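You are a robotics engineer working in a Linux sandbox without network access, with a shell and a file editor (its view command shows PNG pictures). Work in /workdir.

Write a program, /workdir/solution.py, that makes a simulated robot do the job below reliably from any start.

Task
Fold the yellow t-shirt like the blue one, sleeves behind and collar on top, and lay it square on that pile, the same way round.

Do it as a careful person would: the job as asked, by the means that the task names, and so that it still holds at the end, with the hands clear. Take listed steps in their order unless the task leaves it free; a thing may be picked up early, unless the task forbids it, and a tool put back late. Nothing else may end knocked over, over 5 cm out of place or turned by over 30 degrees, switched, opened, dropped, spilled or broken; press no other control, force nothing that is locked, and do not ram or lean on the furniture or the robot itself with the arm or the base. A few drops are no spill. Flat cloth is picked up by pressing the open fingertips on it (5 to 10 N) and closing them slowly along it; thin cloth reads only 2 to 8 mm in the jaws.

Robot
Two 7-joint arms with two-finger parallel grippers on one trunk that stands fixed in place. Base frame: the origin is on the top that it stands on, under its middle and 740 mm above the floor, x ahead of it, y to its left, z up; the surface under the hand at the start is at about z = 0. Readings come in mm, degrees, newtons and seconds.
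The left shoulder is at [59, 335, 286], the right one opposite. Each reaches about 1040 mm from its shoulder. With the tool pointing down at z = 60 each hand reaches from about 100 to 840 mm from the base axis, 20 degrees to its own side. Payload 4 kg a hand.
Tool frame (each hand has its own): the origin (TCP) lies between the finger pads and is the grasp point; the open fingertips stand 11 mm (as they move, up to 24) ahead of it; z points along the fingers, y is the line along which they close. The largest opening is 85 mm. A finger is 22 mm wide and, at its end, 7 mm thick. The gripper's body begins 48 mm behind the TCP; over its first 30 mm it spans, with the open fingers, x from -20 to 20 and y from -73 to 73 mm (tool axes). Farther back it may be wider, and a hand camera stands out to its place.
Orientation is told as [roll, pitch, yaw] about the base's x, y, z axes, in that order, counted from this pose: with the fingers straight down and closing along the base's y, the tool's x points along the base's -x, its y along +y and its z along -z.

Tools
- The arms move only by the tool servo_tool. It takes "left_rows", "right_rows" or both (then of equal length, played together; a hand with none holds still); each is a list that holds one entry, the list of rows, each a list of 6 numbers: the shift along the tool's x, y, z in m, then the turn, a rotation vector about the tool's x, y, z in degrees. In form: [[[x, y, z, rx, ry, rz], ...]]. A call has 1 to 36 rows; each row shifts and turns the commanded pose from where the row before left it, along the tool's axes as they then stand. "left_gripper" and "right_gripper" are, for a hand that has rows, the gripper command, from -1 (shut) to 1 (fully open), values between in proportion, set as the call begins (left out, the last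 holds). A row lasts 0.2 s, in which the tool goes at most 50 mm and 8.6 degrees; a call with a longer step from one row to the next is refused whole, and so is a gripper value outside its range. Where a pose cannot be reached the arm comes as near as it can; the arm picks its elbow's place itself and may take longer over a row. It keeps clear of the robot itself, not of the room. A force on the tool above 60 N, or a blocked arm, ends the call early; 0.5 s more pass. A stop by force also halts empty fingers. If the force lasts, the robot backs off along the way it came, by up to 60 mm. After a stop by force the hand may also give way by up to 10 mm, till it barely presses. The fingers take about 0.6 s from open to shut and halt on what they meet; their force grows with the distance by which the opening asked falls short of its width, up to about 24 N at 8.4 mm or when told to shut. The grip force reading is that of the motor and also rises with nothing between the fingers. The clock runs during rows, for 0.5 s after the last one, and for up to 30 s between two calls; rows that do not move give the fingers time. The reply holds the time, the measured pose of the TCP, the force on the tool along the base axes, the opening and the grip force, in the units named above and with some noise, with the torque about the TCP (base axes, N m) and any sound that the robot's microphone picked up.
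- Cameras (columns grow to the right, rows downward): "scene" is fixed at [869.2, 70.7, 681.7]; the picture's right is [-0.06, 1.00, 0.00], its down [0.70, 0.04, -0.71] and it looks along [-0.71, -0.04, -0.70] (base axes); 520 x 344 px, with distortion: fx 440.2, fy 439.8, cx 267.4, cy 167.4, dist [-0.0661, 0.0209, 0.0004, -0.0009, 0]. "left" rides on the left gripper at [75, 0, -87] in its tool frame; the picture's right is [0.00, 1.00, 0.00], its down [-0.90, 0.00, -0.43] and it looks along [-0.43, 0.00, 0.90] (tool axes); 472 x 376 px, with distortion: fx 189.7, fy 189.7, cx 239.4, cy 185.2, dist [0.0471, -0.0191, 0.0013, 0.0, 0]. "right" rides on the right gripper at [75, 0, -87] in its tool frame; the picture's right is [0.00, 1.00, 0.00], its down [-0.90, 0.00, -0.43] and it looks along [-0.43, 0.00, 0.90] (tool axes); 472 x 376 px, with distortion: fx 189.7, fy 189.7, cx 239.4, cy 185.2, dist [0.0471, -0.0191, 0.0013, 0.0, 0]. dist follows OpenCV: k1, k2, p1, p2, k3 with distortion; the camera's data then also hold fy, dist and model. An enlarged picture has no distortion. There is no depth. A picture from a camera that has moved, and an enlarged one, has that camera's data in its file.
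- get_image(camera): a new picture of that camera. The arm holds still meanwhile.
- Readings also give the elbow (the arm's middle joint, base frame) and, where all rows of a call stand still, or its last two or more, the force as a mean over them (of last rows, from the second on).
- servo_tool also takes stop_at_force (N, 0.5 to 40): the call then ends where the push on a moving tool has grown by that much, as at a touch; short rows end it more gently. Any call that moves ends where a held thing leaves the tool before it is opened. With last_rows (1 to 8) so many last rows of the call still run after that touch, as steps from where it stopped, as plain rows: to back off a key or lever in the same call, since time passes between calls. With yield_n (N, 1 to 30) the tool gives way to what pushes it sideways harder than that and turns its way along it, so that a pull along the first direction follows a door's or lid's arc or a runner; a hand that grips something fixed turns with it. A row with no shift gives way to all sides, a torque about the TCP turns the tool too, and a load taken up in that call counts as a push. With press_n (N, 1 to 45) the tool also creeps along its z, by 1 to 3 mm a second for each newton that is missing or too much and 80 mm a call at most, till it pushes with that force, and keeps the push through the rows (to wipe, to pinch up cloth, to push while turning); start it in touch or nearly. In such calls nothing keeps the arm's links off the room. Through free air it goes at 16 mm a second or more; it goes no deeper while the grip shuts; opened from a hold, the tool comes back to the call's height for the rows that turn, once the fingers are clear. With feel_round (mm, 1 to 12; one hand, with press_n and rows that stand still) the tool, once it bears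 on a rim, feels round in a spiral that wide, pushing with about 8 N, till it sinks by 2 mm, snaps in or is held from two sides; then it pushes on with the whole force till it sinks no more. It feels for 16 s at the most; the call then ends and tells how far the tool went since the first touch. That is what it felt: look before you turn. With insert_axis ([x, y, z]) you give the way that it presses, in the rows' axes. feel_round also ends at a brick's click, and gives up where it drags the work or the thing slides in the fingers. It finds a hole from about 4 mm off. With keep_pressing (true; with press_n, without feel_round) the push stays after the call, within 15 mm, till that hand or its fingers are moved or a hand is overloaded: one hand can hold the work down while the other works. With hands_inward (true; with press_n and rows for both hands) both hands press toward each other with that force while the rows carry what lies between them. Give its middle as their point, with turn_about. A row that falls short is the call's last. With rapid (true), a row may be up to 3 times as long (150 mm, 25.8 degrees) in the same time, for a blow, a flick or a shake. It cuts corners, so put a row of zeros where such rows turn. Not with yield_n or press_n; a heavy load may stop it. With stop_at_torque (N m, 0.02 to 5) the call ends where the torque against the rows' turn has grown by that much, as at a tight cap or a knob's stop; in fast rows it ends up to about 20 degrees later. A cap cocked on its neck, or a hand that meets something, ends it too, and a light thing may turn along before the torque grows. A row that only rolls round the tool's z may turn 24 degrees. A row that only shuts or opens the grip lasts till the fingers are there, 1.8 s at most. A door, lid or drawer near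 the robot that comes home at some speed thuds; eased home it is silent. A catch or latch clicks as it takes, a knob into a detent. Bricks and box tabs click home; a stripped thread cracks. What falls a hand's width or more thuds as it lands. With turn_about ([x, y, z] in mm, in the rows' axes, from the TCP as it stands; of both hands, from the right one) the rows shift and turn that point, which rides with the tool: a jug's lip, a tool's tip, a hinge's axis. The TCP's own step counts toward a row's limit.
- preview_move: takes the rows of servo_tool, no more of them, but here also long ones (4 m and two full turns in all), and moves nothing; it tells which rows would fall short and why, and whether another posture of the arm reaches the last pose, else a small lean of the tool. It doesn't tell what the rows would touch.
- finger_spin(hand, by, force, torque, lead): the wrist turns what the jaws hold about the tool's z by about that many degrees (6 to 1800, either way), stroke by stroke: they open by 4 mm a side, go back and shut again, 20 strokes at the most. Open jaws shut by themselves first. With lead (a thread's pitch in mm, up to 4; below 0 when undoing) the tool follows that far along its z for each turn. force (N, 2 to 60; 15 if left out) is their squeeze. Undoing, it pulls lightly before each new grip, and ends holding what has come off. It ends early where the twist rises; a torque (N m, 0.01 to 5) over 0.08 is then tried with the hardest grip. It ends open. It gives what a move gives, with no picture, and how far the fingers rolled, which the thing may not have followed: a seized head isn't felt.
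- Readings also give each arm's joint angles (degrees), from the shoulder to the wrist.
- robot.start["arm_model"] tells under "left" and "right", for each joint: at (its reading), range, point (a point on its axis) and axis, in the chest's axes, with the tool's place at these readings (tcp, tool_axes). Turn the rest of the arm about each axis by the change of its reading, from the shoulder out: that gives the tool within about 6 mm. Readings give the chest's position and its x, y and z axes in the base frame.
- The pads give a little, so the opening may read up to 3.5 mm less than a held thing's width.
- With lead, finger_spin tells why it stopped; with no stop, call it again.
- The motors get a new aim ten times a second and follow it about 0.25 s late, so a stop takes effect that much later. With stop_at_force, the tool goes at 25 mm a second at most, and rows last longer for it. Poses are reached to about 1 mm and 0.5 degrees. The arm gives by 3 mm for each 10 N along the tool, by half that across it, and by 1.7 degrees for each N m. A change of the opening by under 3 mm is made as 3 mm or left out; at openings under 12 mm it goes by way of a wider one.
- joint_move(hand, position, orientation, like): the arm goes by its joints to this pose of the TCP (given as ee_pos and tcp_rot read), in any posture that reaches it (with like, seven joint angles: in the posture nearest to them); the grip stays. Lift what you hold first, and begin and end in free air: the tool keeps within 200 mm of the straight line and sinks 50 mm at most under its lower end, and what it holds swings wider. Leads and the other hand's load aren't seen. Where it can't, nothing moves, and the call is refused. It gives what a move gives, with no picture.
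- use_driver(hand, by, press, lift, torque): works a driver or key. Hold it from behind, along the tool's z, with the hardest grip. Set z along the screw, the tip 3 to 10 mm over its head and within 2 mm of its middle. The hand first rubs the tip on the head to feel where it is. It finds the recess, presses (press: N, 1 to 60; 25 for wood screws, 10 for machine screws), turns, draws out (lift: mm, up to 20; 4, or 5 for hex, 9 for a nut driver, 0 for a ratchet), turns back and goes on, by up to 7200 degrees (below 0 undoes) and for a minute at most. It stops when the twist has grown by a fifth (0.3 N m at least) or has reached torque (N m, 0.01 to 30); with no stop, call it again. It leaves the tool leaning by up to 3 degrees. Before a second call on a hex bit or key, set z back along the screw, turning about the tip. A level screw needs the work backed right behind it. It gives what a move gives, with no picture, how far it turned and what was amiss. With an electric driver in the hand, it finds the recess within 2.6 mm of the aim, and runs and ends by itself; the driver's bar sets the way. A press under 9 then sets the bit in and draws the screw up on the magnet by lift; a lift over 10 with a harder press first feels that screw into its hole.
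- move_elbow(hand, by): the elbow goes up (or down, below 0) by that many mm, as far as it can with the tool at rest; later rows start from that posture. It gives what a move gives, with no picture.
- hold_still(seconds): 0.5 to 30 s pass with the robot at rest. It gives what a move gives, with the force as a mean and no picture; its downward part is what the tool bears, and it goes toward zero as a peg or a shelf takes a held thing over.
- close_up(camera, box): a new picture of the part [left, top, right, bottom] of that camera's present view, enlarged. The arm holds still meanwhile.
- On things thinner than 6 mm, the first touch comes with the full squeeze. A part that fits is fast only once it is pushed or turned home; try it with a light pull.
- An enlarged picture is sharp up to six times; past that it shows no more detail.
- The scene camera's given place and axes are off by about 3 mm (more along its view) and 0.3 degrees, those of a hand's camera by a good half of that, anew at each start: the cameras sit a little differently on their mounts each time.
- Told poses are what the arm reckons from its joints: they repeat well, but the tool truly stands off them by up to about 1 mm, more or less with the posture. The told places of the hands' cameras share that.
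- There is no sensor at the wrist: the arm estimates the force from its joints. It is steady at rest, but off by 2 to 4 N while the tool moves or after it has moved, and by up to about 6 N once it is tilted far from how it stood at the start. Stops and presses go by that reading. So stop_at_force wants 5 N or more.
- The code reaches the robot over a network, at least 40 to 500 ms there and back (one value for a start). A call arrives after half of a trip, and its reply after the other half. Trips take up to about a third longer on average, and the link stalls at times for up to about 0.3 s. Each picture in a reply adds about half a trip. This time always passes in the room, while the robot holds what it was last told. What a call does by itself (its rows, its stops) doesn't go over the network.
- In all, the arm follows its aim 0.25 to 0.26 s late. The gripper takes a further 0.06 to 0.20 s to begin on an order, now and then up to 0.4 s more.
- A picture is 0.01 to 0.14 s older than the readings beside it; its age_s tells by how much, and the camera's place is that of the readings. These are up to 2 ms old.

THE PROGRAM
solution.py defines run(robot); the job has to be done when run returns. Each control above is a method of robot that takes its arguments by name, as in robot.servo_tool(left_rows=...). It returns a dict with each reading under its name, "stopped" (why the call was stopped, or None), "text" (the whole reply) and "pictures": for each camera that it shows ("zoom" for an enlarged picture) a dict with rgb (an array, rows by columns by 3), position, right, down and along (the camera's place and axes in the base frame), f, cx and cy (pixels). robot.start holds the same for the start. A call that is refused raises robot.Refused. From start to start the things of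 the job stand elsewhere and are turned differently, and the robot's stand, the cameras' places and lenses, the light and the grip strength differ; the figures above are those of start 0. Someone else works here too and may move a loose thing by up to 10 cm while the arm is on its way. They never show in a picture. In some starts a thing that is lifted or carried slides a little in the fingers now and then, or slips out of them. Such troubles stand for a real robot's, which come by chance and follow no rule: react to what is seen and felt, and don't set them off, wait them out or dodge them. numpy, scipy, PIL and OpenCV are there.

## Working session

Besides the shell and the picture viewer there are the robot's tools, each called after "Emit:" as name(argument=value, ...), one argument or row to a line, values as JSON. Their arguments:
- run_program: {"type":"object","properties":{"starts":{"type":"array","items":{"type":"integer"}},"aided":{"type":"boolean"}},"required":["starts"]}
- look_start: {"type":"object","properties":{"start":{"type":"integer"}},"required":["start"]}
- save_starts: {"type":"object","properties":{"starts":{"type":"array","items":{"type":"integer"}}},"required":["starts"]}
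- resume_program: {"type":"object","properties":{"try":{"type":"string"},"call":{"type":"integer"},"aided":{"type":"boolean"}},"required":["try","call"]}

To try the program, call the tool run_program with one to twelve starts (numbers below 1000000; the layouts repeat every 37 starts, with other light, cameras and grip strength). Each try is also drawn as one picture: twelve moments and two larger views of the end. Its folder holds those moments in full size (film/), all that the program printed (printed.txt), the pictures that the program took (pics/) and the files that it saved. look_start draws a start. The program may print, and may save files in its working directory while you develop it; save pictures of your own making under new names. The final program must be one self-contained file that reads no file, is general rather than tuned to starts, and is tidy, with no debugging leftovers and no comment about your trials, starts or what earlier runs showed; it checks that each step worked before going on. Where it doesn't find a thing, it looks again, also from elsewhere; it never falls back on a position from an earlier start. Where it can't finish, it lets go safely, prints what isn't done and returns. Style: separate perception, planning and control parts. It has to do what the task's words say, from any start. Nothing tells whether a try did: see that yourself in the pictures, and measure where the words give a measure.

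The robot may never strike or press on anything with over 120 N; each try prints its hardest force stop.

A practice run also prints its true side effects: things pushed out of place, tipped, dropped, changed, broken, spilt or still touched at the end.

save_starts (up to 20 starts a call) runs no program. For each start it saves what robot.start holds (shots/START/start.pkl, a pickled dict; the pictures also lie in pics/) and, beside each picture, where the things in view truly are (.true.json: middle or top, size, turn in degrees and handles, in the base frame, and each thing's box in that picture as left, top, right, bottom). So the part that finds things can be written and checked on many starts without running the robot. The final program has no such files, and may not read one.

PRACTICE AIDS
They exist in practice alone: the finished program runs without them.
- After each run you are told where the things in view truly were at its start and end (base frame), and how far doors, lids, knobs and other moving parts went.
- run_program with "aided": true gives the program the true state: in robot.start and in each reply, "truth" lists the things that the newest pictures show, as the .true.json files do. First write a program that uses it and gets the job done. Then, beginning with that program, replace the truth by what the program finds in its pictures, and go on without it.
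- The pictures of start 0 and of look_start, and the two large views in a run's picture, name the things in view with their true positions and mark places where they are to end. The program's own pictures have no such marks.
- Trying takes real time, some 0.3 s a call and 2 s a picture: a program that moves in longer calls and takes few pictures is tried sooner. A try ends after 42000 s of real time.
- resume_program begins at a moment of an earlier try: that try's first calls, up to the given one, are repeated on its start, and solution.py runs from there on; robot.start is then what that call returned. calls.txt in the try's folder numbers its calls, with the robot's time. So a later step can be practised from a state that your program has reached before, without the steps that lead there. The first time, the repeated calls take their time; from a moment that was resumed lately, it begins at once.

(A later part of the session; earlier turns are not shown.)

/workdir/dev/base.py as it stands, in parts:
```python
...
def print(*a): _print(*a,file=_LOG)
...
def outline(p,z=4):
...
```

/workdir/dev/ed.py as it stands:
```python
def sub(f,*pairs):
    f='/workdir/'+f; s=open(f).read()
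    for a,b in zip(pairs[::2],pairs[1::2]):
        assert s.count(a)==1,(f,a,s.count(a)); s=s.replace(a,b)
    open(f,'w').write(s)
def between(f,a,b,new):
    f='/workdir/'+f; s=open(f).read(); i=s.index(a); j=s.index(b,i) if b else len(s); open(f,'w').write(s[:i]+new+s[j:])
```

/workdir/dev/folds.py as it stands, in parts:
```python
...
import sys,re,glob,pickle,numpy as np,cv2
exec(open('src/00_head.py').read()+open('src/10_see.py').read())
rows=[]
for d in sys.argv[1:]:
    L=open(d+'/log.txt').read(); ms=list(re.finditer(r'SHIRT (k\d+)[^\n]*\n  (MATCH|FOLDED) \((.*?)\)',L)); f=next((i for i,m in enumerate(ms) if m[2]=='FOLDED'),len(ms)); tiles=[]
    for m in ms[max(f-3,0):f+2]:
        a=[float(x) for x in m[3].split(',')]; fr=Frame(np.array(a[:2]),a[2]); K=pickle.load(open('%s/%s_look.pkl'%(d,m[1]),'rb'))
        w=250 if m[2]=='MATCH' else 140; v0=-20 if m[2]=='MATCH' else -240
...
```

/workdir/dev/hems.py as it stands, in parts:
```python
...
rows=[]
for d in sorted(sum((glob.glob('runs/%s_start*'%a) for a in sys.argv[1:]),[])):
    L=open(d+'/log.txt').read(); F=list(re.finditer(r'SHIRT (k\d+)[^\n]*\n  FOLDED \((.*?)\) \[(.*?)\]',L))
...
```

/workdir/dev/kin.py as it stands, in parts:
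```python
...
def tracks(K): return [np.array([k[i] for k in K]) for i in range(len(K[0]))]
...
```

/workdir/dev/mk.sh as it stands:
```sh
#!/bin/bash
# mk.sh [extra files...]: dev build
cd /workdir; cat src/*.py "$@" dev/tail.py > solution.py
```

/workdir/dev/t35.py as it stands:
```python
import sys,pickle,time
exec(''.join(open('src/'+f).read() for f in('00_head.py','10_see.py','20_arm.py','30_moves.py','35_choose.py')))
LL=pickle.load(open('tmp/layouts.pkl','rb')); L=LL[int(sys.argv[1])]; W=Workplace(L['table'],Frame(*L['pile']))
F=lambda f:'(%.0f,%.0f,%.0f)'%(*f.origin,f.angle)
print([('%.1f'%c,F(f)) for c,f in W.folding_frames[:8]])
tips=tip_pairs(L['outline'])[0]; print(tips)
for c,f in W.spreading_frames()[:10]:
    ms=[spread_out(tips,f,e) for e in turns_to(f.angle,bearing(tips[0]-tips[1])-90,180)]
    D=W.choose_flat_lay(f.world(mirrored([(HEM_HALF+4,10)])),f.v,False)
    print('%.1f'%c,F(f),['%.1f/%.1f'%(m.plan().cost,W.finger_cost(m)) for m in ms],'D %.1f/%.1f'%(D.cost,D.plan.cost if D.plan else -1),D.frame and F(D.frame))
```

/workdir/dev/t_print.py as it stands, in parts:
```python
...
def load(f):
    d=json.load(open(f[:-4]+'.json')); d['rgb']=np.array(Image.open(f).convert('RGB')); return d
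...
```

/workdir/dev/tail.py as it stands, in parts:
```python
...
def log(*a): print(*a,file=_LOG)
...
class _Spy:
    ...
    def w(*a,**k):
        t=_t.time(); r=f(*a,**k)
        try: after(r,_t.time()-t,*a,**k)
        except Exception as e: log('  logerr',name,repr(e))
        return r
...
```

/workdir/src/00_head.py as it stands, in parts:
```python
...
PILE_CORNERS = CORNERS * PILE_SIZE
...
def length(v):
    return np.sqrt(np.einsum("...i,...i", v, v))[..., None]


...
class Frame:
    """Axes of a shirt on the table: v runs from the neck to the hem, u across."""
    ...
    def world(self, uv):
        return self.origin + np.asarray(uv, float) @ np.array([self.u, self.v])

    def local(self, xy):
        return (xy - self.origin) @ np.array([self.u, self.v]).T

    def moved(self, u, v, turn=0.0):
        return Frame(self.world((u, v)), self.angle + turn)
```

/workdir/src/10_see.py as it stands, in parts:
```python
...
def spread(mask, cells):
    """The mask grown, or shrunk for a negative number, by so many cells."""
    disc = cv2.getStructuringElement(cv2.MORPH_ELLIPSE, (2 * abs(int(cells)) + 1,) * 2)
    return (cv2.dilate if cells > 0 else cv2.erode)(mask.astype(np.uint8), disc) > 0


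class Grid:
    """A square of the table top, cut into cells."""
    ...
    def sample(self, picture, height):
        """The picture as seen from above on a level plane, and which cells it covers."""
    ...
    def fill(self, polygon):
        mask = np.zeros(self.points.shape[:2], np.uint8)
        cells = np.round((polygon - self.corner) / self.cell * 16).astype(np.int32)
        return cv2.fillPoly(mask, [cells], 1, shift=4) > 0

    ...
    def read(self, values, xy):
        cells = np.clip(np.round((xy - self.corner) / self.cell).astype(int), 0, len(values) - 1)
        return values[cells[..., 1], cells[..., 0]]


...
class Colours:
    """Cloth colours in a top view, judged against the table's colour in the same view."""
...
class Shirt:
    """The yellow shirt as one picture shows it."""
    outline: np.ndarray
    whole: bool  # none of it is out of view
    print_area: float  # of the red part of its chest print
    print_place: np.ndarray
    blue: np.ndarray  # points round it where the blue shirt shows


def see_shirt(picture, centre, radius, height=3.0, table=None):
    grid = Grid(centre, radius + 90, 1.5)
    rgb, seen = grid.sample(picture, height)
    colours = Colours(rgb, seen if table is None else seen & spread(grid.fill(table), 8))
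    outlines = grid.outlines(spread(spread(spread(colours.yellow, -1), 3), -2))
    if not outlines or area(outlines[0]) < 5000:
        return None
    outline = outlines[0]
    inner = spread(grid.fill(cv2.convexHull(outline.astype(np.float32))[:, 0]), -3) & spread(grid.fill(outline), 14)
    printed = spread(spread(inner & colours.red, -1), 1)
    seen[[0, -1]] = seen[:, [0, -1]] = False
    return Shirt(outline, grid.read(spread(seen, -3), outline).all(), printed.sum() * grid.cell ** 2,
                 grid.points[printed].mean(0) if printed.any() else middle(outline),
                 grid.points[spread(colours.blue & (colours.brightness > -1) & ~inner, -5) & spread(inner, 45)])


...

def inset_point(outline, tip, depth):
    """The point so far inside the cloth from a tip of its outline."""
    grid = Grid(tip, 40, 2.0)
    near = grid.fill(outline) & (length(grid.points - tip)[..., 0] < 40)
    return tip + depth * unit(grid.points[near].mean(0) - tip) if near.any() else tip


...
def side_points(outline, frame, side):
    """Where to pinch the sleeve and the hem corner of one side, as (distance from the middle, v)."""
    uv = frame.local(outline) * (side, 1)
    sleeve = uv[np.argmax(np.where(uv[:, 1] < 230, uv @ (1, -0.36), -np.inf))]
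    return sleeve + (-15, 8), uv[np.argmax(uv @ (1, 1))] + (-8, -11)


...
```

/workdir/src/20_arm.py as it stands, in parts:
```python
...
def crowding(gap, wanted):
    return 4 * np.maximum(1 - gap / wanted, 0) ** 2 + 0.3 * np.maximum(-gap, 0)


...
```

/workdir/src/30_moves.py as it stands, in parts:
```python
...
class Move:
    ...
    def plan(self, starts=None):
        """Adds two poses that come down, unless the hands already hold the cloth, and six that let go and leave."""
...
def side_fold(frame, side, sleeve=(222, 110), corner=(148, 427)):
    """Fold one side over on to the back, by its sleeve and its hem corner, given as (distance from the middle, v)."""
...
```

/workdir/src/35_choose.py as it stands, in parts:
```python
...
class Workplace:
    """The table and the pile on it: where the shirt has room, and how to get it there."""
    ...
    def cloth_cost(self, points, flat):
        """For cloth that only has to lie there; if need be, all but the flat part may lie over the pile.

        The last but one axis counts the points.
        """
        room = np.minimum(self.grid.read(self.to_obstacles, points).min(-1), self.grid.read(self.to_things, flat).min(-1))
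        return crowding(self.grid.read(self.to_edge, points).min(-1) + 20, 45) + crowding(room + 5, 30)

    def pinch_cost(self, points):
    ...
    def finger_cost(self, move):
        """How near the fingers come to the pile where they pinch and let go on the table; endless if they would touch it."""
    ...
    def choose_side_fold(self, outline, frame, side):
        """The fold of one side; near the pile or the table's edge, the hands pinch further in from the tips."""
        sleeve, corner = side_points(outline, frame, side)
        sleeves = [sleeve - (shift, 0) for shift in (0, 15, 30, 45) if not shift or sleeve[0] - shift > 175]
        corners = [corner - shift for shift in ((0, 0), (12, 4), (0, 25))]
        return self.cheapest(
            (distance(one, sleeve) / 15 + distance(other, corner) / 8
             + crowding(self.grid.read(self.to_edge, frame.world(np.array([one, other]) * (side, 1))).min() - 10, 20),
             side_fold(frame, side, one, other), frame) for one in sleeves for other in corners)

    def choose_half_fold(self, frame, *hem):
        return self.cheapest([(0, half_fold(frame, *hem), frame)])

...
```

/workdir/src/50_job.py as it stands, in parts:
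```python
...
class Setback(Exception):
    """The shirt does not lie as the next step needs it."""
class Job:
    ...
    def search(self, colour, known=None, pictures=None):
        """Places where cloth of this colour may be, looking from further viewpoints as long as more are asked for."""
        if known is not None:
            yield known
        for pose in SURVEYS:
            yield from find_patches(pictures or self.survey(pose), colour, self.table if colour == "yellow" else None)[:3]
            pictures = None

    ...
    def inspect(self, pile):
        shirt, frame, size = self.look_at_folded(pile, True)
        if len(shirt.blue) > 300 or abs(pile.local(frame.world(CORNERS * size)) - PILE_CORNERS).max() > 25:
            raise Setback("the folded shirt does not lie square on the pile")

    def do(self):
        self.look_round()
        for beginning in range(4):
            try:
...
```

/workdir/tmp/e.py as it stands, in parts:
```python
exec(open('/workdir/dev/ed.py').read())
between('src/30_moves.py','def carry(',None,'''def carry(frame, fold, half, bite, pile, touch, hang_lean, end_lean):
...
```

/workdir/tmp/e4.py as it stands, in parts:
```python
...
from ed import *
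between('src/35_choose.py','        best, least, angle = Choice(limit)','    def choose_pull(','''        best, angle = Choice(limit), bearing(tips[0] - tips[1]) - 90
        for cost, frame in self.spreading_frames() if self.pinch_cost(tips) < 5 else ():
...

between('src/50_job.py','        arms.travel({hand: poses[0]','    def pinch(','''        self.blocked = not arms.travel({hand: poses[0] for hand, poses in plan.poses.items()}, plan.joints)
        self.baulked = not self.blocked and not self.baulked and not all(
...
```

```bash
cd /workdir; python3 dev/sum.py 040; python3 dev/folds.py runs/040_start2335 runs/040_start2372 runs/040_start2403; cp tmp/a.png tmp/b.png; python3 dev/shakes.py tmp/a.png 7 2.4 runs/040_start2366:1-14 runs/040_start2403:1-7; for s in 2366 2403; do grep -E "==|flaw|MATCH|PILE|STOP|MOVED|pic" runs/040_start$s/log.txt | sed -E 's/^# ([0-9]+) pic .*\} /#\1 blue /' | awk '/blue/{k=$3$4; if(k==p||$3=="None")next; p=k} {print}' | cut -c1-150; done
```

```text
2335 L4 SHHssmshFF flaws 0.32 0.30 0.33 | 180x222 f0.44 175x229 f0.47 (3.5,-6.8) -1.7 ['1988']
2366 L35 SHssHssSSSSSSH flaws 0.66 0.73 | [] ['3126']
2372 L4 SSHsshFF flaws 0.55 0.40 0.49 | 176x214 f0.40 175x220 f0.61 (1.9,-3.6) 6.3 ['2072']
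2403 L35 SHsshFF flaws 0.81 0.85 0.71 | 172x213 f0.51 181x228 f0.79 (-7.5,-0.3) -4.1 ['1869']
#8 blue ([384.0, 24.0, 31.0], 24.0)
  PILE (386,20,294.9)
== SPREAD [[209.0, -76.0], [198.0, -293.0]] cost 33.1 plan 6.7 (217,233,295.0) 180 8s
== take cost 6.7 {'left': [209, -83, 3, 87, -1, -18], 'right': [197, -300, 6, 87, -2, -38]}
# 22 servo 67s t 84.4 STOP stopped in row 3 (right hand): the force on the tool changed l[417, 337, 340] F[-2.4, -1.3, -1.4] w4.4 g21 r[26, 152, 340] 
== HEMLAY 1s up False cost 5.4 plan 3.9 (473,329,215.0) rest None roll 375
== take cost 3.9 {'left': [376, 244, 2, -160, 9, 3], 'right': [96, 140, 0, 20, 0, 0]}
#31 blue ([384.0, 23.0, 31.0], 24.0)
  MATCH (486,341,213.5) 8.3 26.2 [245. 151.]
  flaw 0.66
== HEMLAY 1s up False cost 15.7 plan 3.8 (401,359,225.0) rest None roll 376
== take cost 3.8 {'left': [42, 227, 6, -56, -19, 28], 'right': [219, -32, 0, -56, 0, 0]}
  MATCH (384,383,228.1) 10.0 42.7 [205. 178.]
  flaw 0.73
== SPREAD [[424.0, 318.0], [5.0, 156.0]] cost 20.9 plan 1.3 (49,24,0.0) 180 8s
== take cost 1.3 {'left': [424, 318, 0, -159, 0, 0], 'right': [5, 156, 0, 21, 0, 0]}
== SPREAD [[145.0, 243.0], [323.0, -201.0]] cost 21.1 plan 1.5 (49,24,0.0) 180 8s
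== take cost 1.5 {'left': [142, 250, 5, -68, -11, 28], 'right': [323, -201, 0, 112, 0, 0]}
#73 blue ([389.0, 22.0, 31.0], 22.0)
== SPREAD [[103.0, -32.0], [322.0, 205.0]] cost 21.1 plan 1.5 (49,24,0.0) 180 6s
== take cost 1.5 {'right': [103, -32, 0, 47, 0, 0], 'left': [322, 205, 0, -133, 0, 0]}
== SPREAD [[31.0, 134.0], [335.0, 171.0]] cost 24.7 plan 2.1 (49,24,0.0) 360 7s
== take cost 2.1 {'left': [38, 135, 5, 7, 28, 3], 'right': [335, 171, 0, 187, 0, 0]}
#103 blue ([393.0, 21.0, 31.0], 21.0)
# 109 servo 33s t 375.8 STOP stopped in row 3 (right hand): the force on the tool changed l[35, 194, 358] F[-1.4, -0.9, -0.7] w3.2 g20 r[46, -179, 359
== SPREAD [[37.0, -99.0], [300.0, 257.0]] cost 21.8 plan 2.3 (49,24,0.0) 180 5s
== take cost 2.3 {'right': [34, -103, 2, 54, -6, -8], 'left': [297, 253, 2, -126, -6, -8]}
#118 blue ([399.0, 20.0, 31.0], 20.0)
== SPREAD [[88.0, -67.0], [321.0, 256.0]] cost 20.8 plan 1.2 (49,24,0.0) 180 7s
== take cost 1.2 {'right': [87, -68, 0, 54, -1, -2], 'left': [321, 255, 0, -126, -1, -2]}
== HEMLAY 1s up False cost 4.5 plan 3.4 (473,329,215.0) rest None roll 376
== take cost 3.4 {'left': [107, 181, 4, -99, 4, 22], 'right': [56, -126, 2, 81, -2, -12]}
#148 blue ([410.0, 18.0, 31.0], 19.0)
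#8 blue ([384.0, 24.0, 31.0], 24.0)
  PILE (383,17,294.7)
== SPREAD [[208.0, -83.0], [195.0, -296.0]] cost 30.6 plan 6.4 (198,294,305.0) 180 7s
== take cost 6.4 {'left': [208, -90, 3, 86, -1, -19], 'right': [195, -303, 6, 86, -2, -37]}
# 22 servo 76s t 80.2 STOP stopped in row 3 (right hand): the force on the tool changed l[376, 426, 343] F[-3.3, -2.3, 1.3] w4.0 g33 r[26, 179, 345] F
== HEMLAY 1s up False cost 4.4 plan 2.6 (437,347,225.0) rest None roll 376
== take cost 2.6 {'left': [347, 364, 0, -140, 2, 1], 'right': [116, 171, 0, 40, 0, 0]}
#31 blue ([393.0, 13.0, 31.0], 24.0)
  MATCH (429,359,225.4) 7.3 37.5 [205. 178.]
  flaw 0.80
  MATCH (429,360,225.5) 7.3 37.1 [205. 178.]
  flaw 0.81
== take cost 0.5 {'left': [494, 143, 0, 45, 0, 0], 'right': [245, -45, 0, 45, 0, 0]}
  MATCH (430,359,226.8) 6.9 23.8 [41. 24.]
  flaw 0.85
== take cost 1.1 {'left': [190, 426, 3, 47, -14, -15], 'right': [40, 144, 0, 47, 0, 0]}
#58 blue ([393.0, 12.0, 31.0], 24.0)
  MATCH (426,352,225.7) 8.6 18.2 [94. 22.]
  flaw 0.71
== take cost 2.2 {'left': [75, 97, 1, -44, -6, 5], 'right': [172, 2, 5, -44, -20, 20]}
  PILE (392,5,294.2)
  FOLDED (336,264,227.5) [172. 213.] flaw 0.51 rel [ -2.7 126. ]
== take cost 5.3 {'left': [224, 247, 4, 137, -12, 11], 'right': [319, 160, 3, -43, -8, 8]}
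  FOLDED (385,2,290.1) [181. 228.] flaw 0.79 rel [-7.5 -0.3]
```

View /workdir/tmp/b.png

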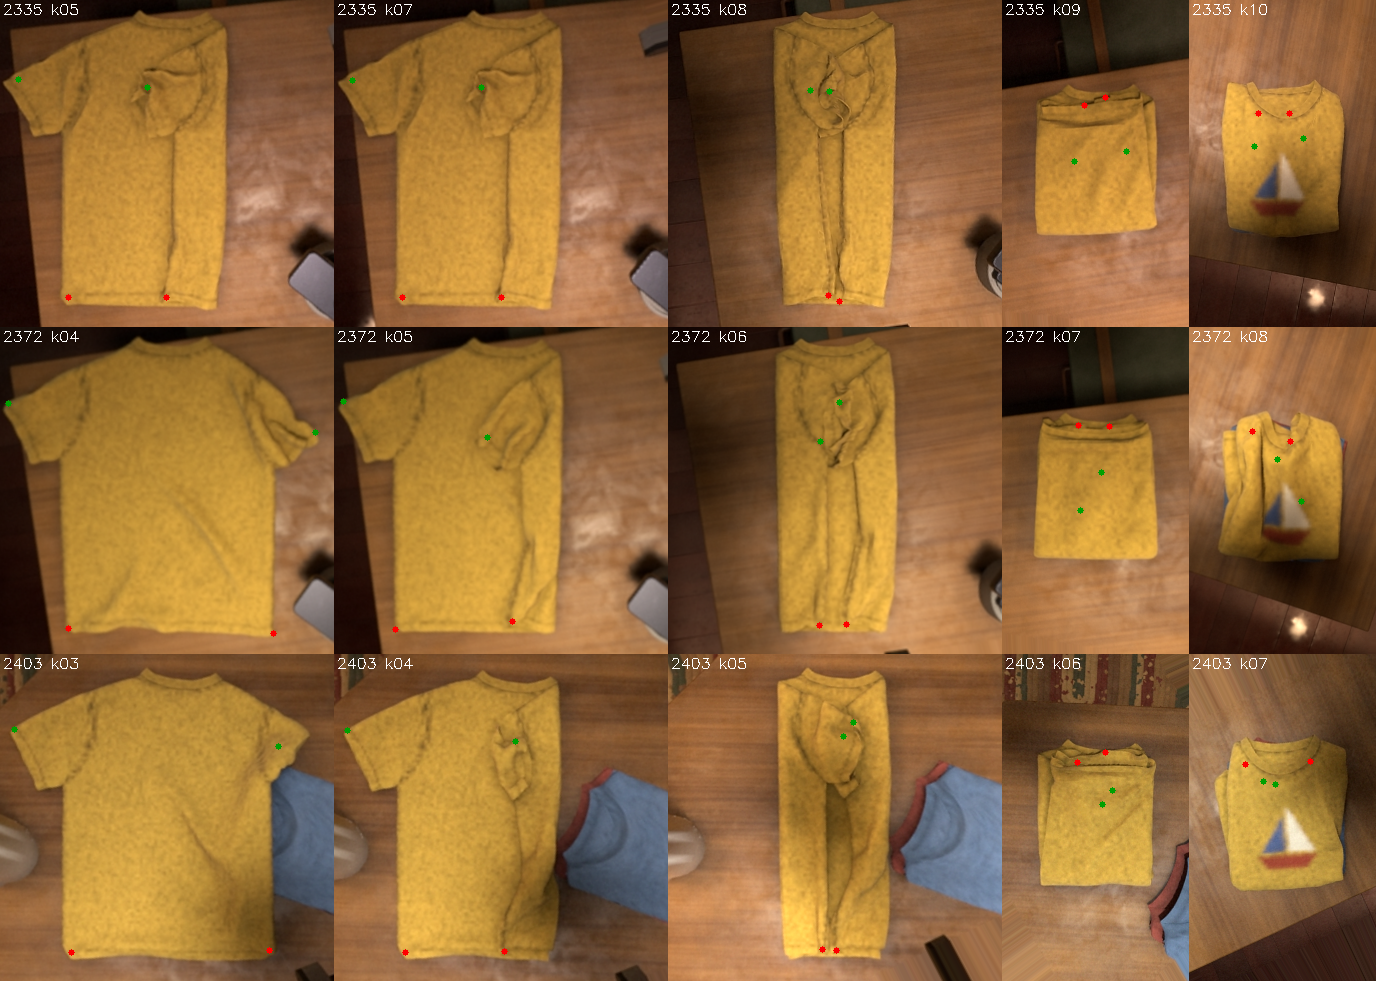

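View /workdir/tmp/a.png

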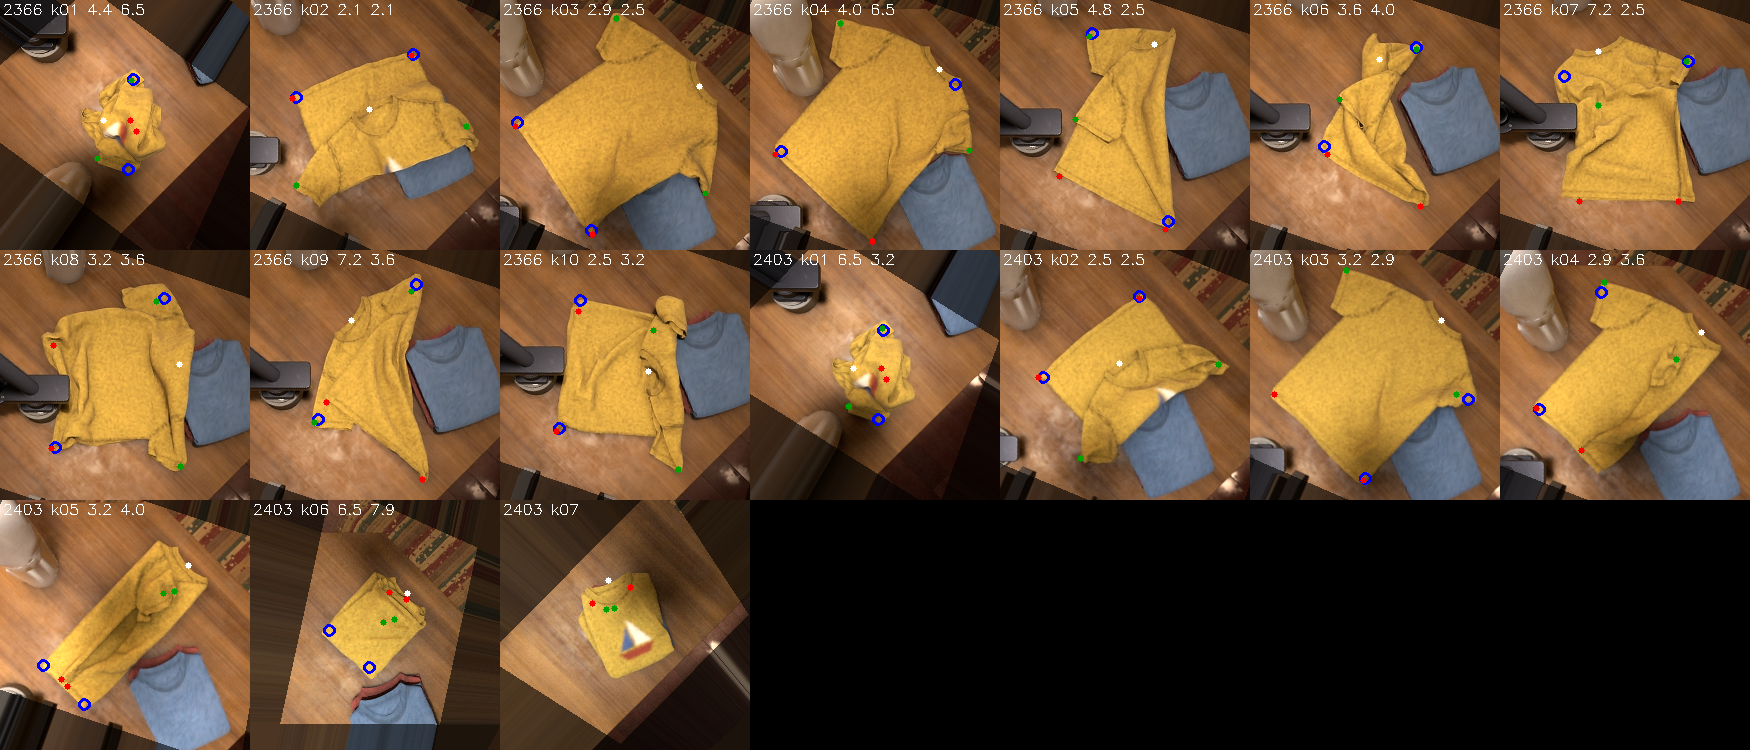

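```bash
cd /workdir && cat > dev/t_side.py <<'EOF'
import sys,pickle,re
exec(''.join(open('src/'+f).read() for f in('00_head.py','10_see.py','20_arm.py','30_moves.py','35_choose.py')))
d=sys.argv[1]; L=open(d+'/log.txt').read(); p=eval(re.search(r'PILE (\(.*\))',L)[1])
Workplace.find_folding_frames=lambda s:[]
W=Workplace(np.array(eval(re.search(r'TABLE (.*)',L)[1]),float),Frame(np.array(p[:2],float),p[2]))
for k in sys.argv[2:]:
    K=pickle.load(open('%s/%s_look.pkl'%(d,k),'rb')); a=eval(re.search(r'SHIRT %s.*\n  MATCH (\(.*?\))'%k,L)[1]); fr=Frame(np.array(a[:2],float),a[2])
    s=see_shirt(K['p'],K['c'],K['r'],K['h'],K['table']); print(k,'pile',fr.local(W.pile.world(PILE_CORNERS)).round().tolist())
    for side in (1,-1):
        c=W.choose_side_fold(s.outline,fr,side); print(side,np.round(side_points(s.outline,fr,side)).tolist(),'%.1f'%c.cost,c.plan and '%.1f'%c.plan.cost,c.move and fr.local(c.move.tracks[:,0,:2]).round().tolist())
    c=W.choose_half_fold(fr); print('half %.1f'%c.cost,c.plan and '%.1f'%c.plan.cost)
EOF
OMP_NUM_THREADS=1 python3 dev/t_side.py runs/040_start2366 k03 k04
cat > dev/t_smooth.py <<'EOF'
import sys,re,glob,pickle
exec(open('src/00_head.py').read()+open('src/10_see.py').read())
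R=[]
for d in sorted(sum((glob.glob('runs/%s_start*'%a) for a in sys.argv[1:]),[])):
    L=open(d+'/log.txt').read()
    for m in re.finditer(r'SHIRT (k\d+)[^\n]*\n  FOLDED (\(.*?\)) \[(.*?)\]',L):
        K=pickle.load(open('%s/%s_look.pkl'%(d,m[1]),'rb'))
        if K['h']<40: continue
        a=eval(m[2]); fr=Frame(np.array(a[:2],float),a[2]); size=np.array([float(x) for x in m[3].split()])
        g=Grid((0,0),1,1); uv=np.stack(np.meshgrid(np.arange(-120,120,1.5),np.arange(-135,135,1.5)),-1); g.points=fr.world(uv); rgb,seen=g.sample(K['p'],K['h'])
        c=Colours(rgb,seen); lev=np.log(rgb[...,0]+rgb[...,1]+8); lev=cv2.GaussianBlur(lev,(0,0),1.0)
        dark=cv2.morphologyEx(lev,cv2.MORPH_BLACKHAT,np.ones((11,11),'u1'))
        reg=(abs(uv)<size/2-20).all(-1)&spread(c.yellow,-3)&(length((uv-(0,-size[1]/2))/(75,68))[...,0]>1)&~((abs(uv[...,0])<50)&(uv[...,1]>-25))
        sc=[int((reg&(dark>t)).sum()*2.25) for t in (0.15,0.25,0.35)]
        im=np.ascontiguousarray(np.clip(rgb*215/np.percentile(rgb,98),0,255).astype('u1')[...,::-1]); im[reg&(dark>.25)]=(255,0,255)
        cv2.putText(im,d[-4:]+' %d %d'%tuple(sc[:2]),(2,12),0,.42,(255,255,255)); R.append((sc[1]+sc[0]/5,d[-4:],sc,im))
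R.sort(key=lambda e:-e[0]); print([e[1:3] for e in R[:14]],len(R))
T=[e[3] for e in R[:20]]
while len(T)%10: T.append(T[0]*0)
cv2.imwrite('tmp/a.png',np.vstack([np.hstack(T[i:i+10]) for i in range(0,len(T),10)]))
EOF
python3 dev/t_smooth.py 026 028 033 034 035 036 040
```

```text
k03 pile [[85.0, 337.0], [113.0, 150.0], [340.0, 184.0], [312.0, 371.0]]
1 [[229.0, 151.0], [161.0, 421.0]] inf None None
-1 [[225.0, 102.0], [141.0, 426.0]] 5.8 4.1 [[-225.0, 102.0], [-129.0, 422.0]]
half 3.8 3.9
k04 pile [[101.0, 311.0], [176.0, 137.0], [386.0, 227.0], [312.0, 401.0]]
1 [[192.0, 126.0], [167.0, 421.0]] inf None None
-1 [[225.0, 106.0], [131.0, 426.0]] 0.7 1.7 [[-225.0, 106.0], [-131.0, 426.0]]
half 1.7 2.6
[('2372', [299, 184, 137]), ('2225', [171, 29, 0]), ('2171', [117, 36, 0]), ('2252', [99, 0, 0]), ('2202', [94, 0, 0]), ('2272', [76, 0, 0]), ('2285', [67, 0, 0]), ('2176', [65, 0, 0]), ('2128', [45, 2, 0]), ('2258', [45, 0, 0]), ('2314', [31, 0, 0]), ('2215', [29, 0, 0]), ('2233', [29, 0, 0]), ('2219', [24, 0, 0])] 71
```

View /workdir/tmp/a.png

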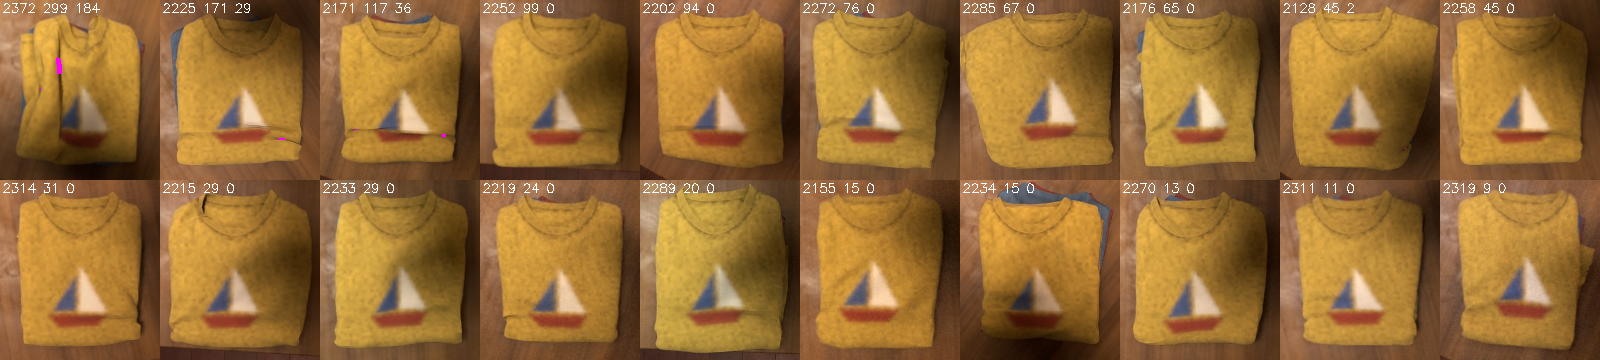

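```bash
cd /workdir && python3 - <<'EOF'
exec(open('dev/ed.py').read())
sub('src/10_see.py',
'''    blue: np.ndarray  # points round it where the blue shirt shows
''',
'''    blue: np.ndarray  # points round it where the blue shirt shows
    wrinkles: np.ndarray  # points on it that lie in thin shadows
''',
'''    seen[[0, -1]] = seen[:, [0, -1]] = False
''',
'''    shade = cv2.morphologyEx(colours.brightness, cv2.MORPH_BLACKHAT, np.ones((11, 11), np.uint8))
    plain = spread(grid.fill(outline), -12) & ~spread(spread(printed | (colours.warmth < -0.4), -1), 6)
    seen[[0, -1]] = seen[:, [0, -1]] = False
''',
'''& ~inner, -5) & spread(inner, 45)])''','''& ~inner, -5) & spread(inner, 45)],
                 grid.points[plain & (shade > 0.2)])''',
'''def inset_point(outline, tip, depth):''',
'''def depth_inside(outline, point):
    return cv2.pointPolygonTest(outline.astype(np.float32), tuple(point), True)


def inset_point(outline, tip, depth):''')
sub('src/35_choose.py',
'''        sleeves = [sleeve - (shift, 0) for shift in (0, 15, 30, 45) if not shift or sleeve[0] - shift > 175]
''',
'''        further_in = sleeve - [(15, 0), (30, 0), (45, 0), (5, 20), (20, 35), (40, 50)]
        sleeves = [sleeve] + [point for point in further_in
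                              if point[0] > 168 and depth_inside(outline, frame.world(point * (side, 1))) > 8]
''',
'''        room = np.minimum(self.grid.read(self.to_obstacles, points).min(-1), self.grid.read(self.to_things, flat).min(-1))
        return crowding(self.grid.read(self.to_edge, points).min(-1) + 20, 45) + crowding(room + 5, 30)
''',
'''        edge, obstacles = (self.grid.read(gaps, points).min(-1) for gaps in (self.to_edge, self.to_obstacles))
        things = self.grid.read(self.to_things, flat).min(-1)
        return crowding(edge + 20, 45) + crowding(np.minimum(obstacles, things) + 5, 30) + np.maximum(-things - 5, 0)
''')
EOF
cat > dev/t_smooth.py <<'EOF'
import sys,re,glob,pickle
exec(open('src/00_head.py').read()+open('src/10_see.py').read())
R=[]
for d in sorted(sum((glob.glob('runs/%s_start*'%a) for a in sys.argv[1:]),[])):
    L=open(d+'/log.txt').read()
    for m in re.finditer(r'SHIRT (k\d+)[^\n]*\n  FOLDED (\(.*?\)) \[(.*?)\]',L):
        K=pickle.load(open('%s/%s_look.pkl'%(d,m[1]),'rb'))
        if K['h']<40: continue
        a=eval(m[2]); fr=Frame(np.array(a[:2],float),a[2]); size=np.array([float(x) for x in m[3].split()])
        g=Grid((0,0),1,1); uv=np.stack(np.meshgrid(np.arange(-120,120,1.5),np.arange(-135,135,1.5)),-1); g.points=fr.world(uv); rgb,seen=g.sample(K['p'],K['h'])
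        s=see_shirt(K['p'],K['c'],K['r'],K['h'],K['table']); w=fr.local(s.wrinkles); w=w[length((w+(0,size[1]/2))/(75,68))[:,0]>1]
        im=np.ascontiguousarray(np.clip(rgb*215/np.percentile(rgb,98),0,255).astype('u1')[...,::-1]); c=np.round((w+(120,135))/1.5).astype(int); im[c[:,1],c[:,0]]=(255,0,255)
        cv2.putText(im,d[-4:]+' %d'%len(w),(2,12),0,.42,(255,255,255)); R.append((len(w),d[-4:],im))
R.sort(key=lambda e:-e[0]); print([e[0] for e in R])
T=[e[2] for e in R[:20]]
while len(T)%10: T.append(T[0]*0)
cv2.imwrite('tmp/a.png',np.vstack([np.hstack(T[i:i+10]) for i in range(0,len(T),10)]))
EOF
python3 dev/t_smooth.py 026 028 033 034 035 036 040; export OMP_NUM_THREADS=1; python3 dev/t_side.py runs/040_start2366 k03 k04; python3 dev/t35.py 35 | tail -10
```

```text
[296, 72, 29, 26, 26, 24, 23, 23, 23, 22, 22, 21, 20, 19, 18, 18, 17, 17, 15, 15, 15, 15, 15, 13, 13, 12, 12, 12, 12, 11, 11, 11, 11, 11, 10, 10, 10, 10, 10, 10, 10, 9, 9, 9, 9, 9, 8, 8, 8, 8, 8, 8, 8, 8, 8, 7, 7, 7, 7, 6, 6, 6, 6, 6, 5, 5, 2, 2, 2, 1, 0]
k03 pile [[85.0, 337.0], [113.0, 150.0], [340.0, 184.0], [312.0, 371.0]]
1 [[229.0, 151.0], [161.0, 421.0]] inf None None
-1 [[225.0, 102.0], [141.0, 426.0]] 5.8 4.1 [[-225.0, 102.0], [-129.0, 422.0]]
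half 3.8 3.9
k04 pile [[101.0, 311.0], [176.0, 137.0], [386.0, 227.0], [312.0, 401.0]]
1 [[192.0, 126.0], [167.0, 421.0]] 1.6 0.9 [[187.0, 106.0], [167.0, 421.0]]
-1 [[225.0, 106.0], [131.0, 426.0]] 0.7 1.7 [[-225.0, 106.0], [-131.0, 426.0]]
half 1.7 2.6
11.8 (122,292,315) ['6.8/0.0'] D 13.6/7.4 (413,359,225)
13.0 (162,318,305) ['6.8/0.0'] D 74.1/14.1 (413,359,225)
13.5 (108,252,325) ['6.8/0.0'] D 14.7/5.6 (413,359,225)
14.4 (126,-246,55) ['23.6/0.0'] D 2.7/3.3 (413,359,225)
14.6 (114,112,40) ['16.7/inf'] D 6.2/5.0 (413,359,225)
15.1 (160,288,300) ['6.8/0.0'] D 7.3/5.4 (413,359,225)
16.1 (190,288,310) ['6.8/0.0'] D 6.6/5.2 (413,359,225)
16.2 (142,252,310) ['6.8/0.0'] D 7.1/5.3 (413,359,225)
16.2 (150,248,320) ['6.8/0.0'] D 8.7/5.9 (413,359,225)
16.3 (73,24,0) ['16.4/0.0'] D 2.8/3.3 (413,359,225)
```

View /workdir/tmp/a.png

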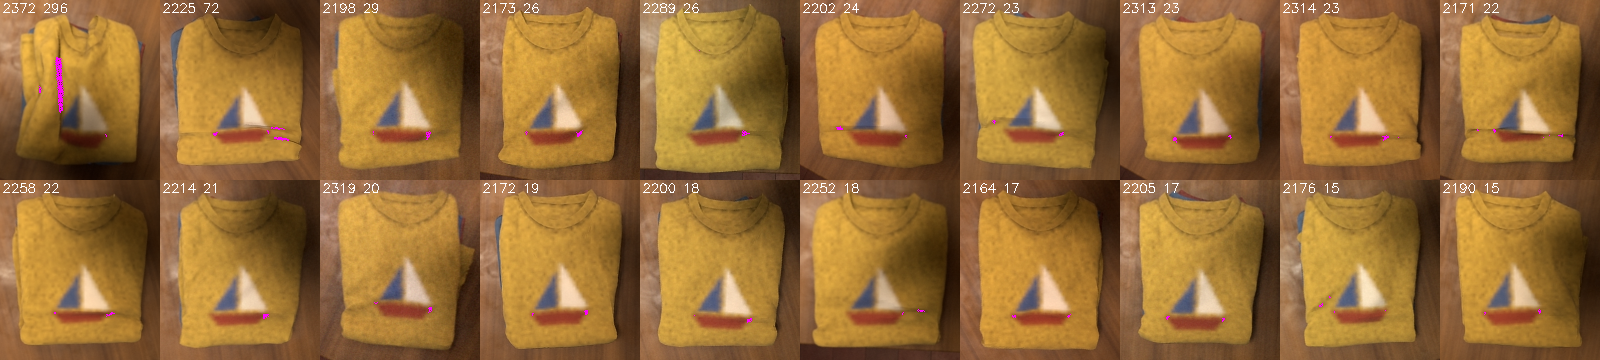

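```bash
cd /workdir && cat >> dev/t_side.py <<'EOF'
    sl,co=side_points(s.outline,fr,1)
    for q in sl-np.array([(0,0),(15, 0), (30, 0), (45, 0), (5, 20), (20, 35), (40, 50),(35,20),(55,35)]): print(q.round(),round(depth_inside(s.outline,fr.world(q))),round(W.finger_cost(side_fold(fr,1,q,co)),1),end='; ')
    print()
EOF
OMP_NUM_THREADS=1 python3 dev/t_side.py runs/040_start2366 k03 | tail -1
```

```text
[229. 151.] 3 inf; [214. 151.] -2 inf; [199. 151.] -3 inf; [184. 151.] 8 inf; [224. 131.] 5 0.0; [209. 116.] 6 0.0; [189. 101.] 7 0.0; [194. 131.] 16 0.5; [174. 116.] 28 0.0; 
```

```bash
cd /workdir && python3 - <<'EOF'
exec(open('dev/ed.py').read())
sub('src/35_choose.py',
'''        further_in = sleeve - [(15, 0), (30, 0), (45, 0), (5, 20), (20, 35), (40, 50)]
''',
'''        further_in = sleeve - [(u, v) for u in (5, 15, 30, 45) for v in (0, 20, 40)][1:]
''',
'''> 8]
''','''> 7]
''')
sub('src/50_job.py',
'''            raise Setback("the folded shirt does not lie square on the pile")
''',
'''            raise Setback("the folded shirt does not lie square on the pile")
        below_collar = length(frame.moved(0, -size[1] / 2).local(shirt.wrinkles) / (75, 68)) > 1
        if below_collar.sum() > 55:
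            raise Setback("the folded shirt is not smooth")
''')
EOF
OMP_NUM_THREADS=1 python3 dev/t_side.py runs/040_start2366 k03 | head -3
cat > dev/redo.py <<'EOF'

_inspect=Job.inspect; _cnt=[0]
def _redo(job,pile):
    _inspect(job,pile); _cnt[0]+=1
    if _cnt[0]==1: raise Setback('forced')
Job.inspect=_redo
LIMIT=1300
EOF
dev/mk.sh dev/redo.py
```

```text
k03 pile [[85.0, 337.0], [113.0, 150.0], [340.0, 184.0], [312.0, 371.0]]
1 [[229.0, 151.0], [161.0, 421.0]] 2.6 1.8 [[214.0, 131.0], [161.0, 421.0]]
-1 [[225.0, 102.0], [141.0, 426.0]] 5.8 4.1 [[-225.0, 102.0], [-129.0, 422.0]]
```

Emit:
run_program(
  starts=[2409,2440,2338,2356,2350,2331],
  aided=true,
)

```text
start 2409: the program ran to its end; ended at 692 s after 239 calls; force stops 0; side effects: none; picture: runs/041_start2409/film.png
truly, at the start (base frame, mm): yellow t-shirt middle [124.0, 154.0, 31.0], its own corners (two of the hem, then the upper outer ends) [[147.0, 176.0, 2.0], [118.0, 170.0, 1.0], [27.0, 196.0, 1.0], [189.0, 71.0, 2.0]], the middle of its top edge [102.0, 106.0, 2.0], 21% lying open
truly, at the end (base frame, mm): yellow t-shirt middle [-117.0, 491.0, 59.0], its own corners (two of the hem, then the upper outer ends) [[-137.0, 406.0, 48.0], [-178.0, 448.0, 53.0], [-134.0, 487.0, 59.0], [-109.0, 417.0, 67.0]], the middle of its top edge [-197.0, 404.0, 50.0], 25% lying open
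Beginning again: forced
The yellow shirt lies folded on the pile.

start 2440: the program ran to its end; ended at 1304 s after 430 calls; force stops 0; side effects: thrift pile was pushed out of place; picture: runs/041_start2440/film.png
truly, at the start (base frame, mm): yellow t-shirt middle [187.0, -191.0, 31.0], its own corners (two of the hem, then the upper outer ends) [[215.0, -208.0, 2.0], [202.0, -181.0, 1.0], [205.0, -86.0, 1.0], [123.0, -274.0, 2.0]], the middle of its top edge [136.0, -181.0, 2.0], 21% lying open; folded blue t-shirt middle [384.0, 24.0, 31.0], turned 24.0 degrees; folded red t-shirt middle [386.0, 33.0, 10.0], turned 21.0 degrees
truly, at the end (base frame, mm): yellow t-shirt middle [253.0, 230.0, 6.0], its own corners (two of the hem, then the upper outer ends) [[113.0, 65.0, 17.0], [25.0, 168.0, 9.0], [267.0, 421.0, 17.0], [305.0, 310.0, 23.0]], the middle of its top edge [421.0, 337.0, 2.0], 69% lying open
Beginning again: forced
dev limit

start 2338: the program ran to its end; ended at 1304 s after 483 calls; force stops 0; side effects: none; picture: runs/041_start2338/film.png
truly, at the start (base frame, mm): yellow t-shirt middle [288.0, -134.0, 31.0], its own corners (two of the hem, then the upper outer ends) [[309.0, -159.0, 2.0], [305.0, -129.0, 1.0], [336.0, -40.0, 1.0], [201.0, -194.0, 2.0]], the middle of its top edge [242.0, -109.0, 2.0], 21% lying open; folded blue t-shirt middle [518.0, 11.0, 31.0], turned 54.0 degrees; folded red t-shirt middle [509.0, 21.0, 10.0], turned 51.0 degrees
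truly, at the end (base frame, mm): yellow t-shirt middle [327.0, 83.0, 11.0], its own corners (two of the hem, then the upper outer ends) [[482.0, 218.0, 4.0], [460.0, 247.0, 14.0], [150.0, 128.0, 8.0], [244.0, 49.0, 2.0]], the middle of its top edge [246.0, -54.0, 9.0], 49% lying open; folded blue t-shirt middle [518.0, 11.0, 31.0], turned 54.0 degrees; folded red t-shirt middle [509.0, 21.0, 10.0], turned 51.0 degrees
Beginning again: forced
Beginning again: the folded shirt is not smooth
A move was broken off: the cloth left the fingers
dev limit

start 2356: the program ran to its end; ended at 889 s after 319 calls; force stops 0; side effects: none; picture: runs/041_start2356/film.png
truly, at the start (base frame, mm): yellow t-shirt middle [317.0, 75.0, 31.0], its own corners (two of the hem, then the upper outer ends) [[346.0, 88.0, 2.0], [317.0, 93.0, 1.0], [241.0, 150.0, 1.0], [347.0, -25.0, 2.0]], the middle of its top edge [279.0, 39.0, 2.0], 21% lying open; folded blue t-shirt middle [404.0, 447.0, 31.0], turned 110.0 degrees; folded red t-shirt middle [391.0, 449.0, 10.0], turned 108.0 degrees
truly, at the end (base frame, mm): yellow t-shirt middle [426.0, 449.0, 56.0], its own corners (two of the hem, then the upper outer ends) [[352.0, 396.0, 50.0], [326.0, 457.0, 48.0], [407.0, 405.0, 52.0], [450.0, 358.0, 45.0]], the middle of its top edge [314.0, 412.0, 43.0], 27% lying open; folded blue t-shirt middle [404.0, 447.0, 31.0], turned 110.0 degrees; folded red t-shirt middle [391.0, 448.0, 10.0], turned 108.0 degrees
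Beginning again: forced
The yellow shirt lies folded on the pile.

start 2350: the program ran to its end; ended at 1301 s after 451 calls; force stops 0; side effects: none; picture: runs/041_start2350/film.png
truly, at the start (base frame, mm): yellow t-shirt middle [245.0, -158.0, 31.0], its own corners (two of the hem, then the upper outer ends) [[275.0, -169.0, 2.0], [257.0, -145.0, 1.0], [242.0, -52.0, 1.0], [197.0, -251.0, 2.0]], the middle of its top edge [192.0, -157.0, 2.0], 21% lying open; folded blue t-shirt middle [482.0, 48.0, 31.0], turned 74.0 degrees; folded red t-shirt middle [477.0, 61.0, 10.0], turned 72.0 degrees
truly, at the end (base frame, mm): yellow t-shirt middle [489.0, 35.0, 58.0], its own corners (two of the hem, then the upper outer ends) [[419.0, 6.0, 64.0], [434.0, 81.0, 61.0], [448.0, 46.0, 45.0], [440.0, -16.0, 56.0]], the middle of its top edge [366.0, 36.0, 46.0], 26% lying open; folded blue t-shirt middle [474.0, 40.0, 31.0], turned 87.0 degrees; folded red t-shirt middle [478.0, 60.0, 10.0], turned 72.0 degrees
Beginning again: the folded shirt is not square
Beginning again: forced
dev limit

start 2331: the program ran to its end; ended at 696 s after 263 calls; force stops 0; side effects: none; picture: runs/041_start2331/film.png
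truly, at the start (base frame, mm): yellow t-shirt middle [473.0, 36.0, 31.0], its own corners (two of the hem, then the upper outer ends) [[505.0, 40.0, 2.0], [478.0, 53.0, 1.0], [419.0, 128.0, 1.0], [476.0, -69.0, 2.0]], the middle of its top edge [427.0, 11.0, 2.0], 21% lying open; folded blue t-shirt middle [540.0, 350.0, 31.0], turned 64.0 degrees; folded red t-shirt middle [536.0, 356.0, 10.0], turned 61.0 degrees
truly, at the end (base frame, mm): yellow t-shirt middle [547.0, 348.0, 57.0], its own corners (two of the hem, then the upper outer ends) [[449.0, 361.0, 50.0], [546.0, 442.0, 60.0], [533.0, 407.0, 67.0], [507.0, 391.0, 60.0]], the middle of its top edge [435.0, 388.0, 43.0], 28% lying open; folded red t-shirt middle [536.0, 356.0, 10.0], turned 61.0 degrees
Beginning again: forced
The yellow shirt lies folded on the pile.
```

```bash
cd /workdir; python3 dev/sum.py 041; for s in 2440 2338 2350; do echo $s; grep -E "pic .*\(\[" runs/041_start$s/log.txt | sed -E 's/^# ([0-9]+) pic .*\} /#\1 /' | awk '{k=$2$3$5; if(k!=p) printf "%s ", $0; p=k}'; echo; grep -E "FOLDED|SHIRT" runs/041_start$s/log.txt | grep -B1 FOLDED | grep -v "^--" | paste - - | cut -c1-130; done; cp tmp/a.png tmp/b.png; ls runs/041_start2338/k*look* | wc -l;  python3 dev/shakes.py tmp/a.png 9 3 runs/041_start2338:8-45
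```

```text
2331 L0 SSHsshFFPSSSHHsshFF flaws 1.02 1.06 0.71 | 174x220 f0.41 179x223 f0.43 (-2.,-3.6) 1.0 ['4064']
2338 L7 SHsshFFPSSSSSSPSSHSSSSSHsshFFPPSS flaws 0.90 0.71 0.43 | 176x225 f0.37 172x224 f0.48 (4.1,0.3) 4.3 ['6982']
2350 L19 SSHsshFFPSSHHsshFFPSSSHHSHHsshF flaws 1.33 1.09 0.88 | 185x219 f0.44 180x218 f0.50 (7.2,125.8) -123.9 ['6954']
2356 L25 SSSHsshFFPSSSSSHSHsshFF flaws 0.96 0.61 0.70 | 167x215 f0.90 174x219 f0.61 (0.5,7.) -0.9 ['4997']
2409 L4 SHHssmshFFPSHssmshFF flaws 0.56 0.55 0.73 | 168x219 f0.66 166x226 f0.76 (2.5,-6.6) -3.3 ['3485']
2440 L35 SHsshFmFFPSSSSHSSPSSHHSHHSSSHss flaws 0.68 0.68 0.57 | 176x216 f0.39 177x212 f0.51 (-12.7,13.3) 1.3 ['6490']
2440
#8 ([384.0, 24.0, 31.0], 24.0) #31 ([385.0, 24.0, 31.0], 24.0) #45 ([374.0, 19.0, 31.0], 34.0) #181 ([381.0, 5.0, 31.0], 34.0) #196 ([389.0, -4.0, 31.0], 32.0) #209 ([334.0, -52.0, 34.0], -1.0) #224 ([343.0, -57.0, 31.0], 4.0) #239 ([354.0, -64.0, 31.0], 6.0) #298 ([355.0, -68.0, 31.0], 4.0) #313 ([356.0, -70.0, 31.0], 4.0) #345 ([345.0, -88.0, 31.0], 0.0) #360 ([345.0, -88.0, 31.0], -1.0) #395 ([345.0, -90.0, 31.0], -1.0) #409 ([345.0, -93.0, 30.0], -1.0) 
  SHIRT k06 (36494, True, 0, 658)	  FOLDED (333,281,222.4) [176. 217.] flaw 0.36 rel [  0.6 123.7]
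  SHIRT k08 (36403, True, 0, 672)	  FOLDED (333,280,222.1) [176. 216.] flaw 0.39 rel [0.2 0. ]
  SHIRT k09 (35712, True, 708, 0)	  FOLDED (371,-3,306.3) [177. 212.] flaw 0.51 rel [-12.7  13.3]
2338
#8 ([518.0, 11.0, 31.0], 54.0) 
  SHIRT k06 (37292, True, 0, 0)	  FOLDED (333,-275,131.5) [175. 222.] flaw 0.36 rel [  4.8 121.3]
  SHIRT k07 (39083, True, 616, 0)	  FOLDED (523,16,326.3) [179. 230.] flaw 0.41 rel [ 7.2 -0.9]
  SHIRT k28 (37885, True, 0, 0)	  FOLDED (338,-265,133.7) [176. 225.] flaw 0.37 rel [  1.4 124.6]
  SHIRT k29 (37336, True, 389, 0)	  FOLDED (522,13,329.4) [172. 224.] flaw 0.48 rel [4.1 0.3]
2350
#8 ([482.0, 48.0, 31.0], 74.0) #167 ([482.0, 49.0, 31.0], 74.0) #198 ([479.0, 45.0, 31.0], 78.0) #353 ([474.0, 40.0, 31.0], 87.0) 
  SHIRT k07 (38732, True, 0, 947)	  FOLDED (291,-102,102.8) [183. 221.] flaw 0.36 rel [ -0.8 127.9]
  SHIRT k08 (38905, True, 380, 30)	  FOLDED (479,58,346.1) [191. 230.] flaw 1.11 rel [  8.6 -10.3]
  SHIRT k17 (38198, True, 0, 0)	  FOLDED (336,316,236.0) [190. 214.] flaw 0.48 rel [  6.  119.7]
  SHIRT k18 (38653, True, 535, 0)	  FOLDED (487,29,351.4) [185. 219.] flaw 0.44 rel [-13.7   6.8]
  SHIRT k32 (36766, True, 0, 0)	  FOLDED (311,318,234.0) [180. 218.] flaw 0.50 rel [  7.2 125.8]
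33
```

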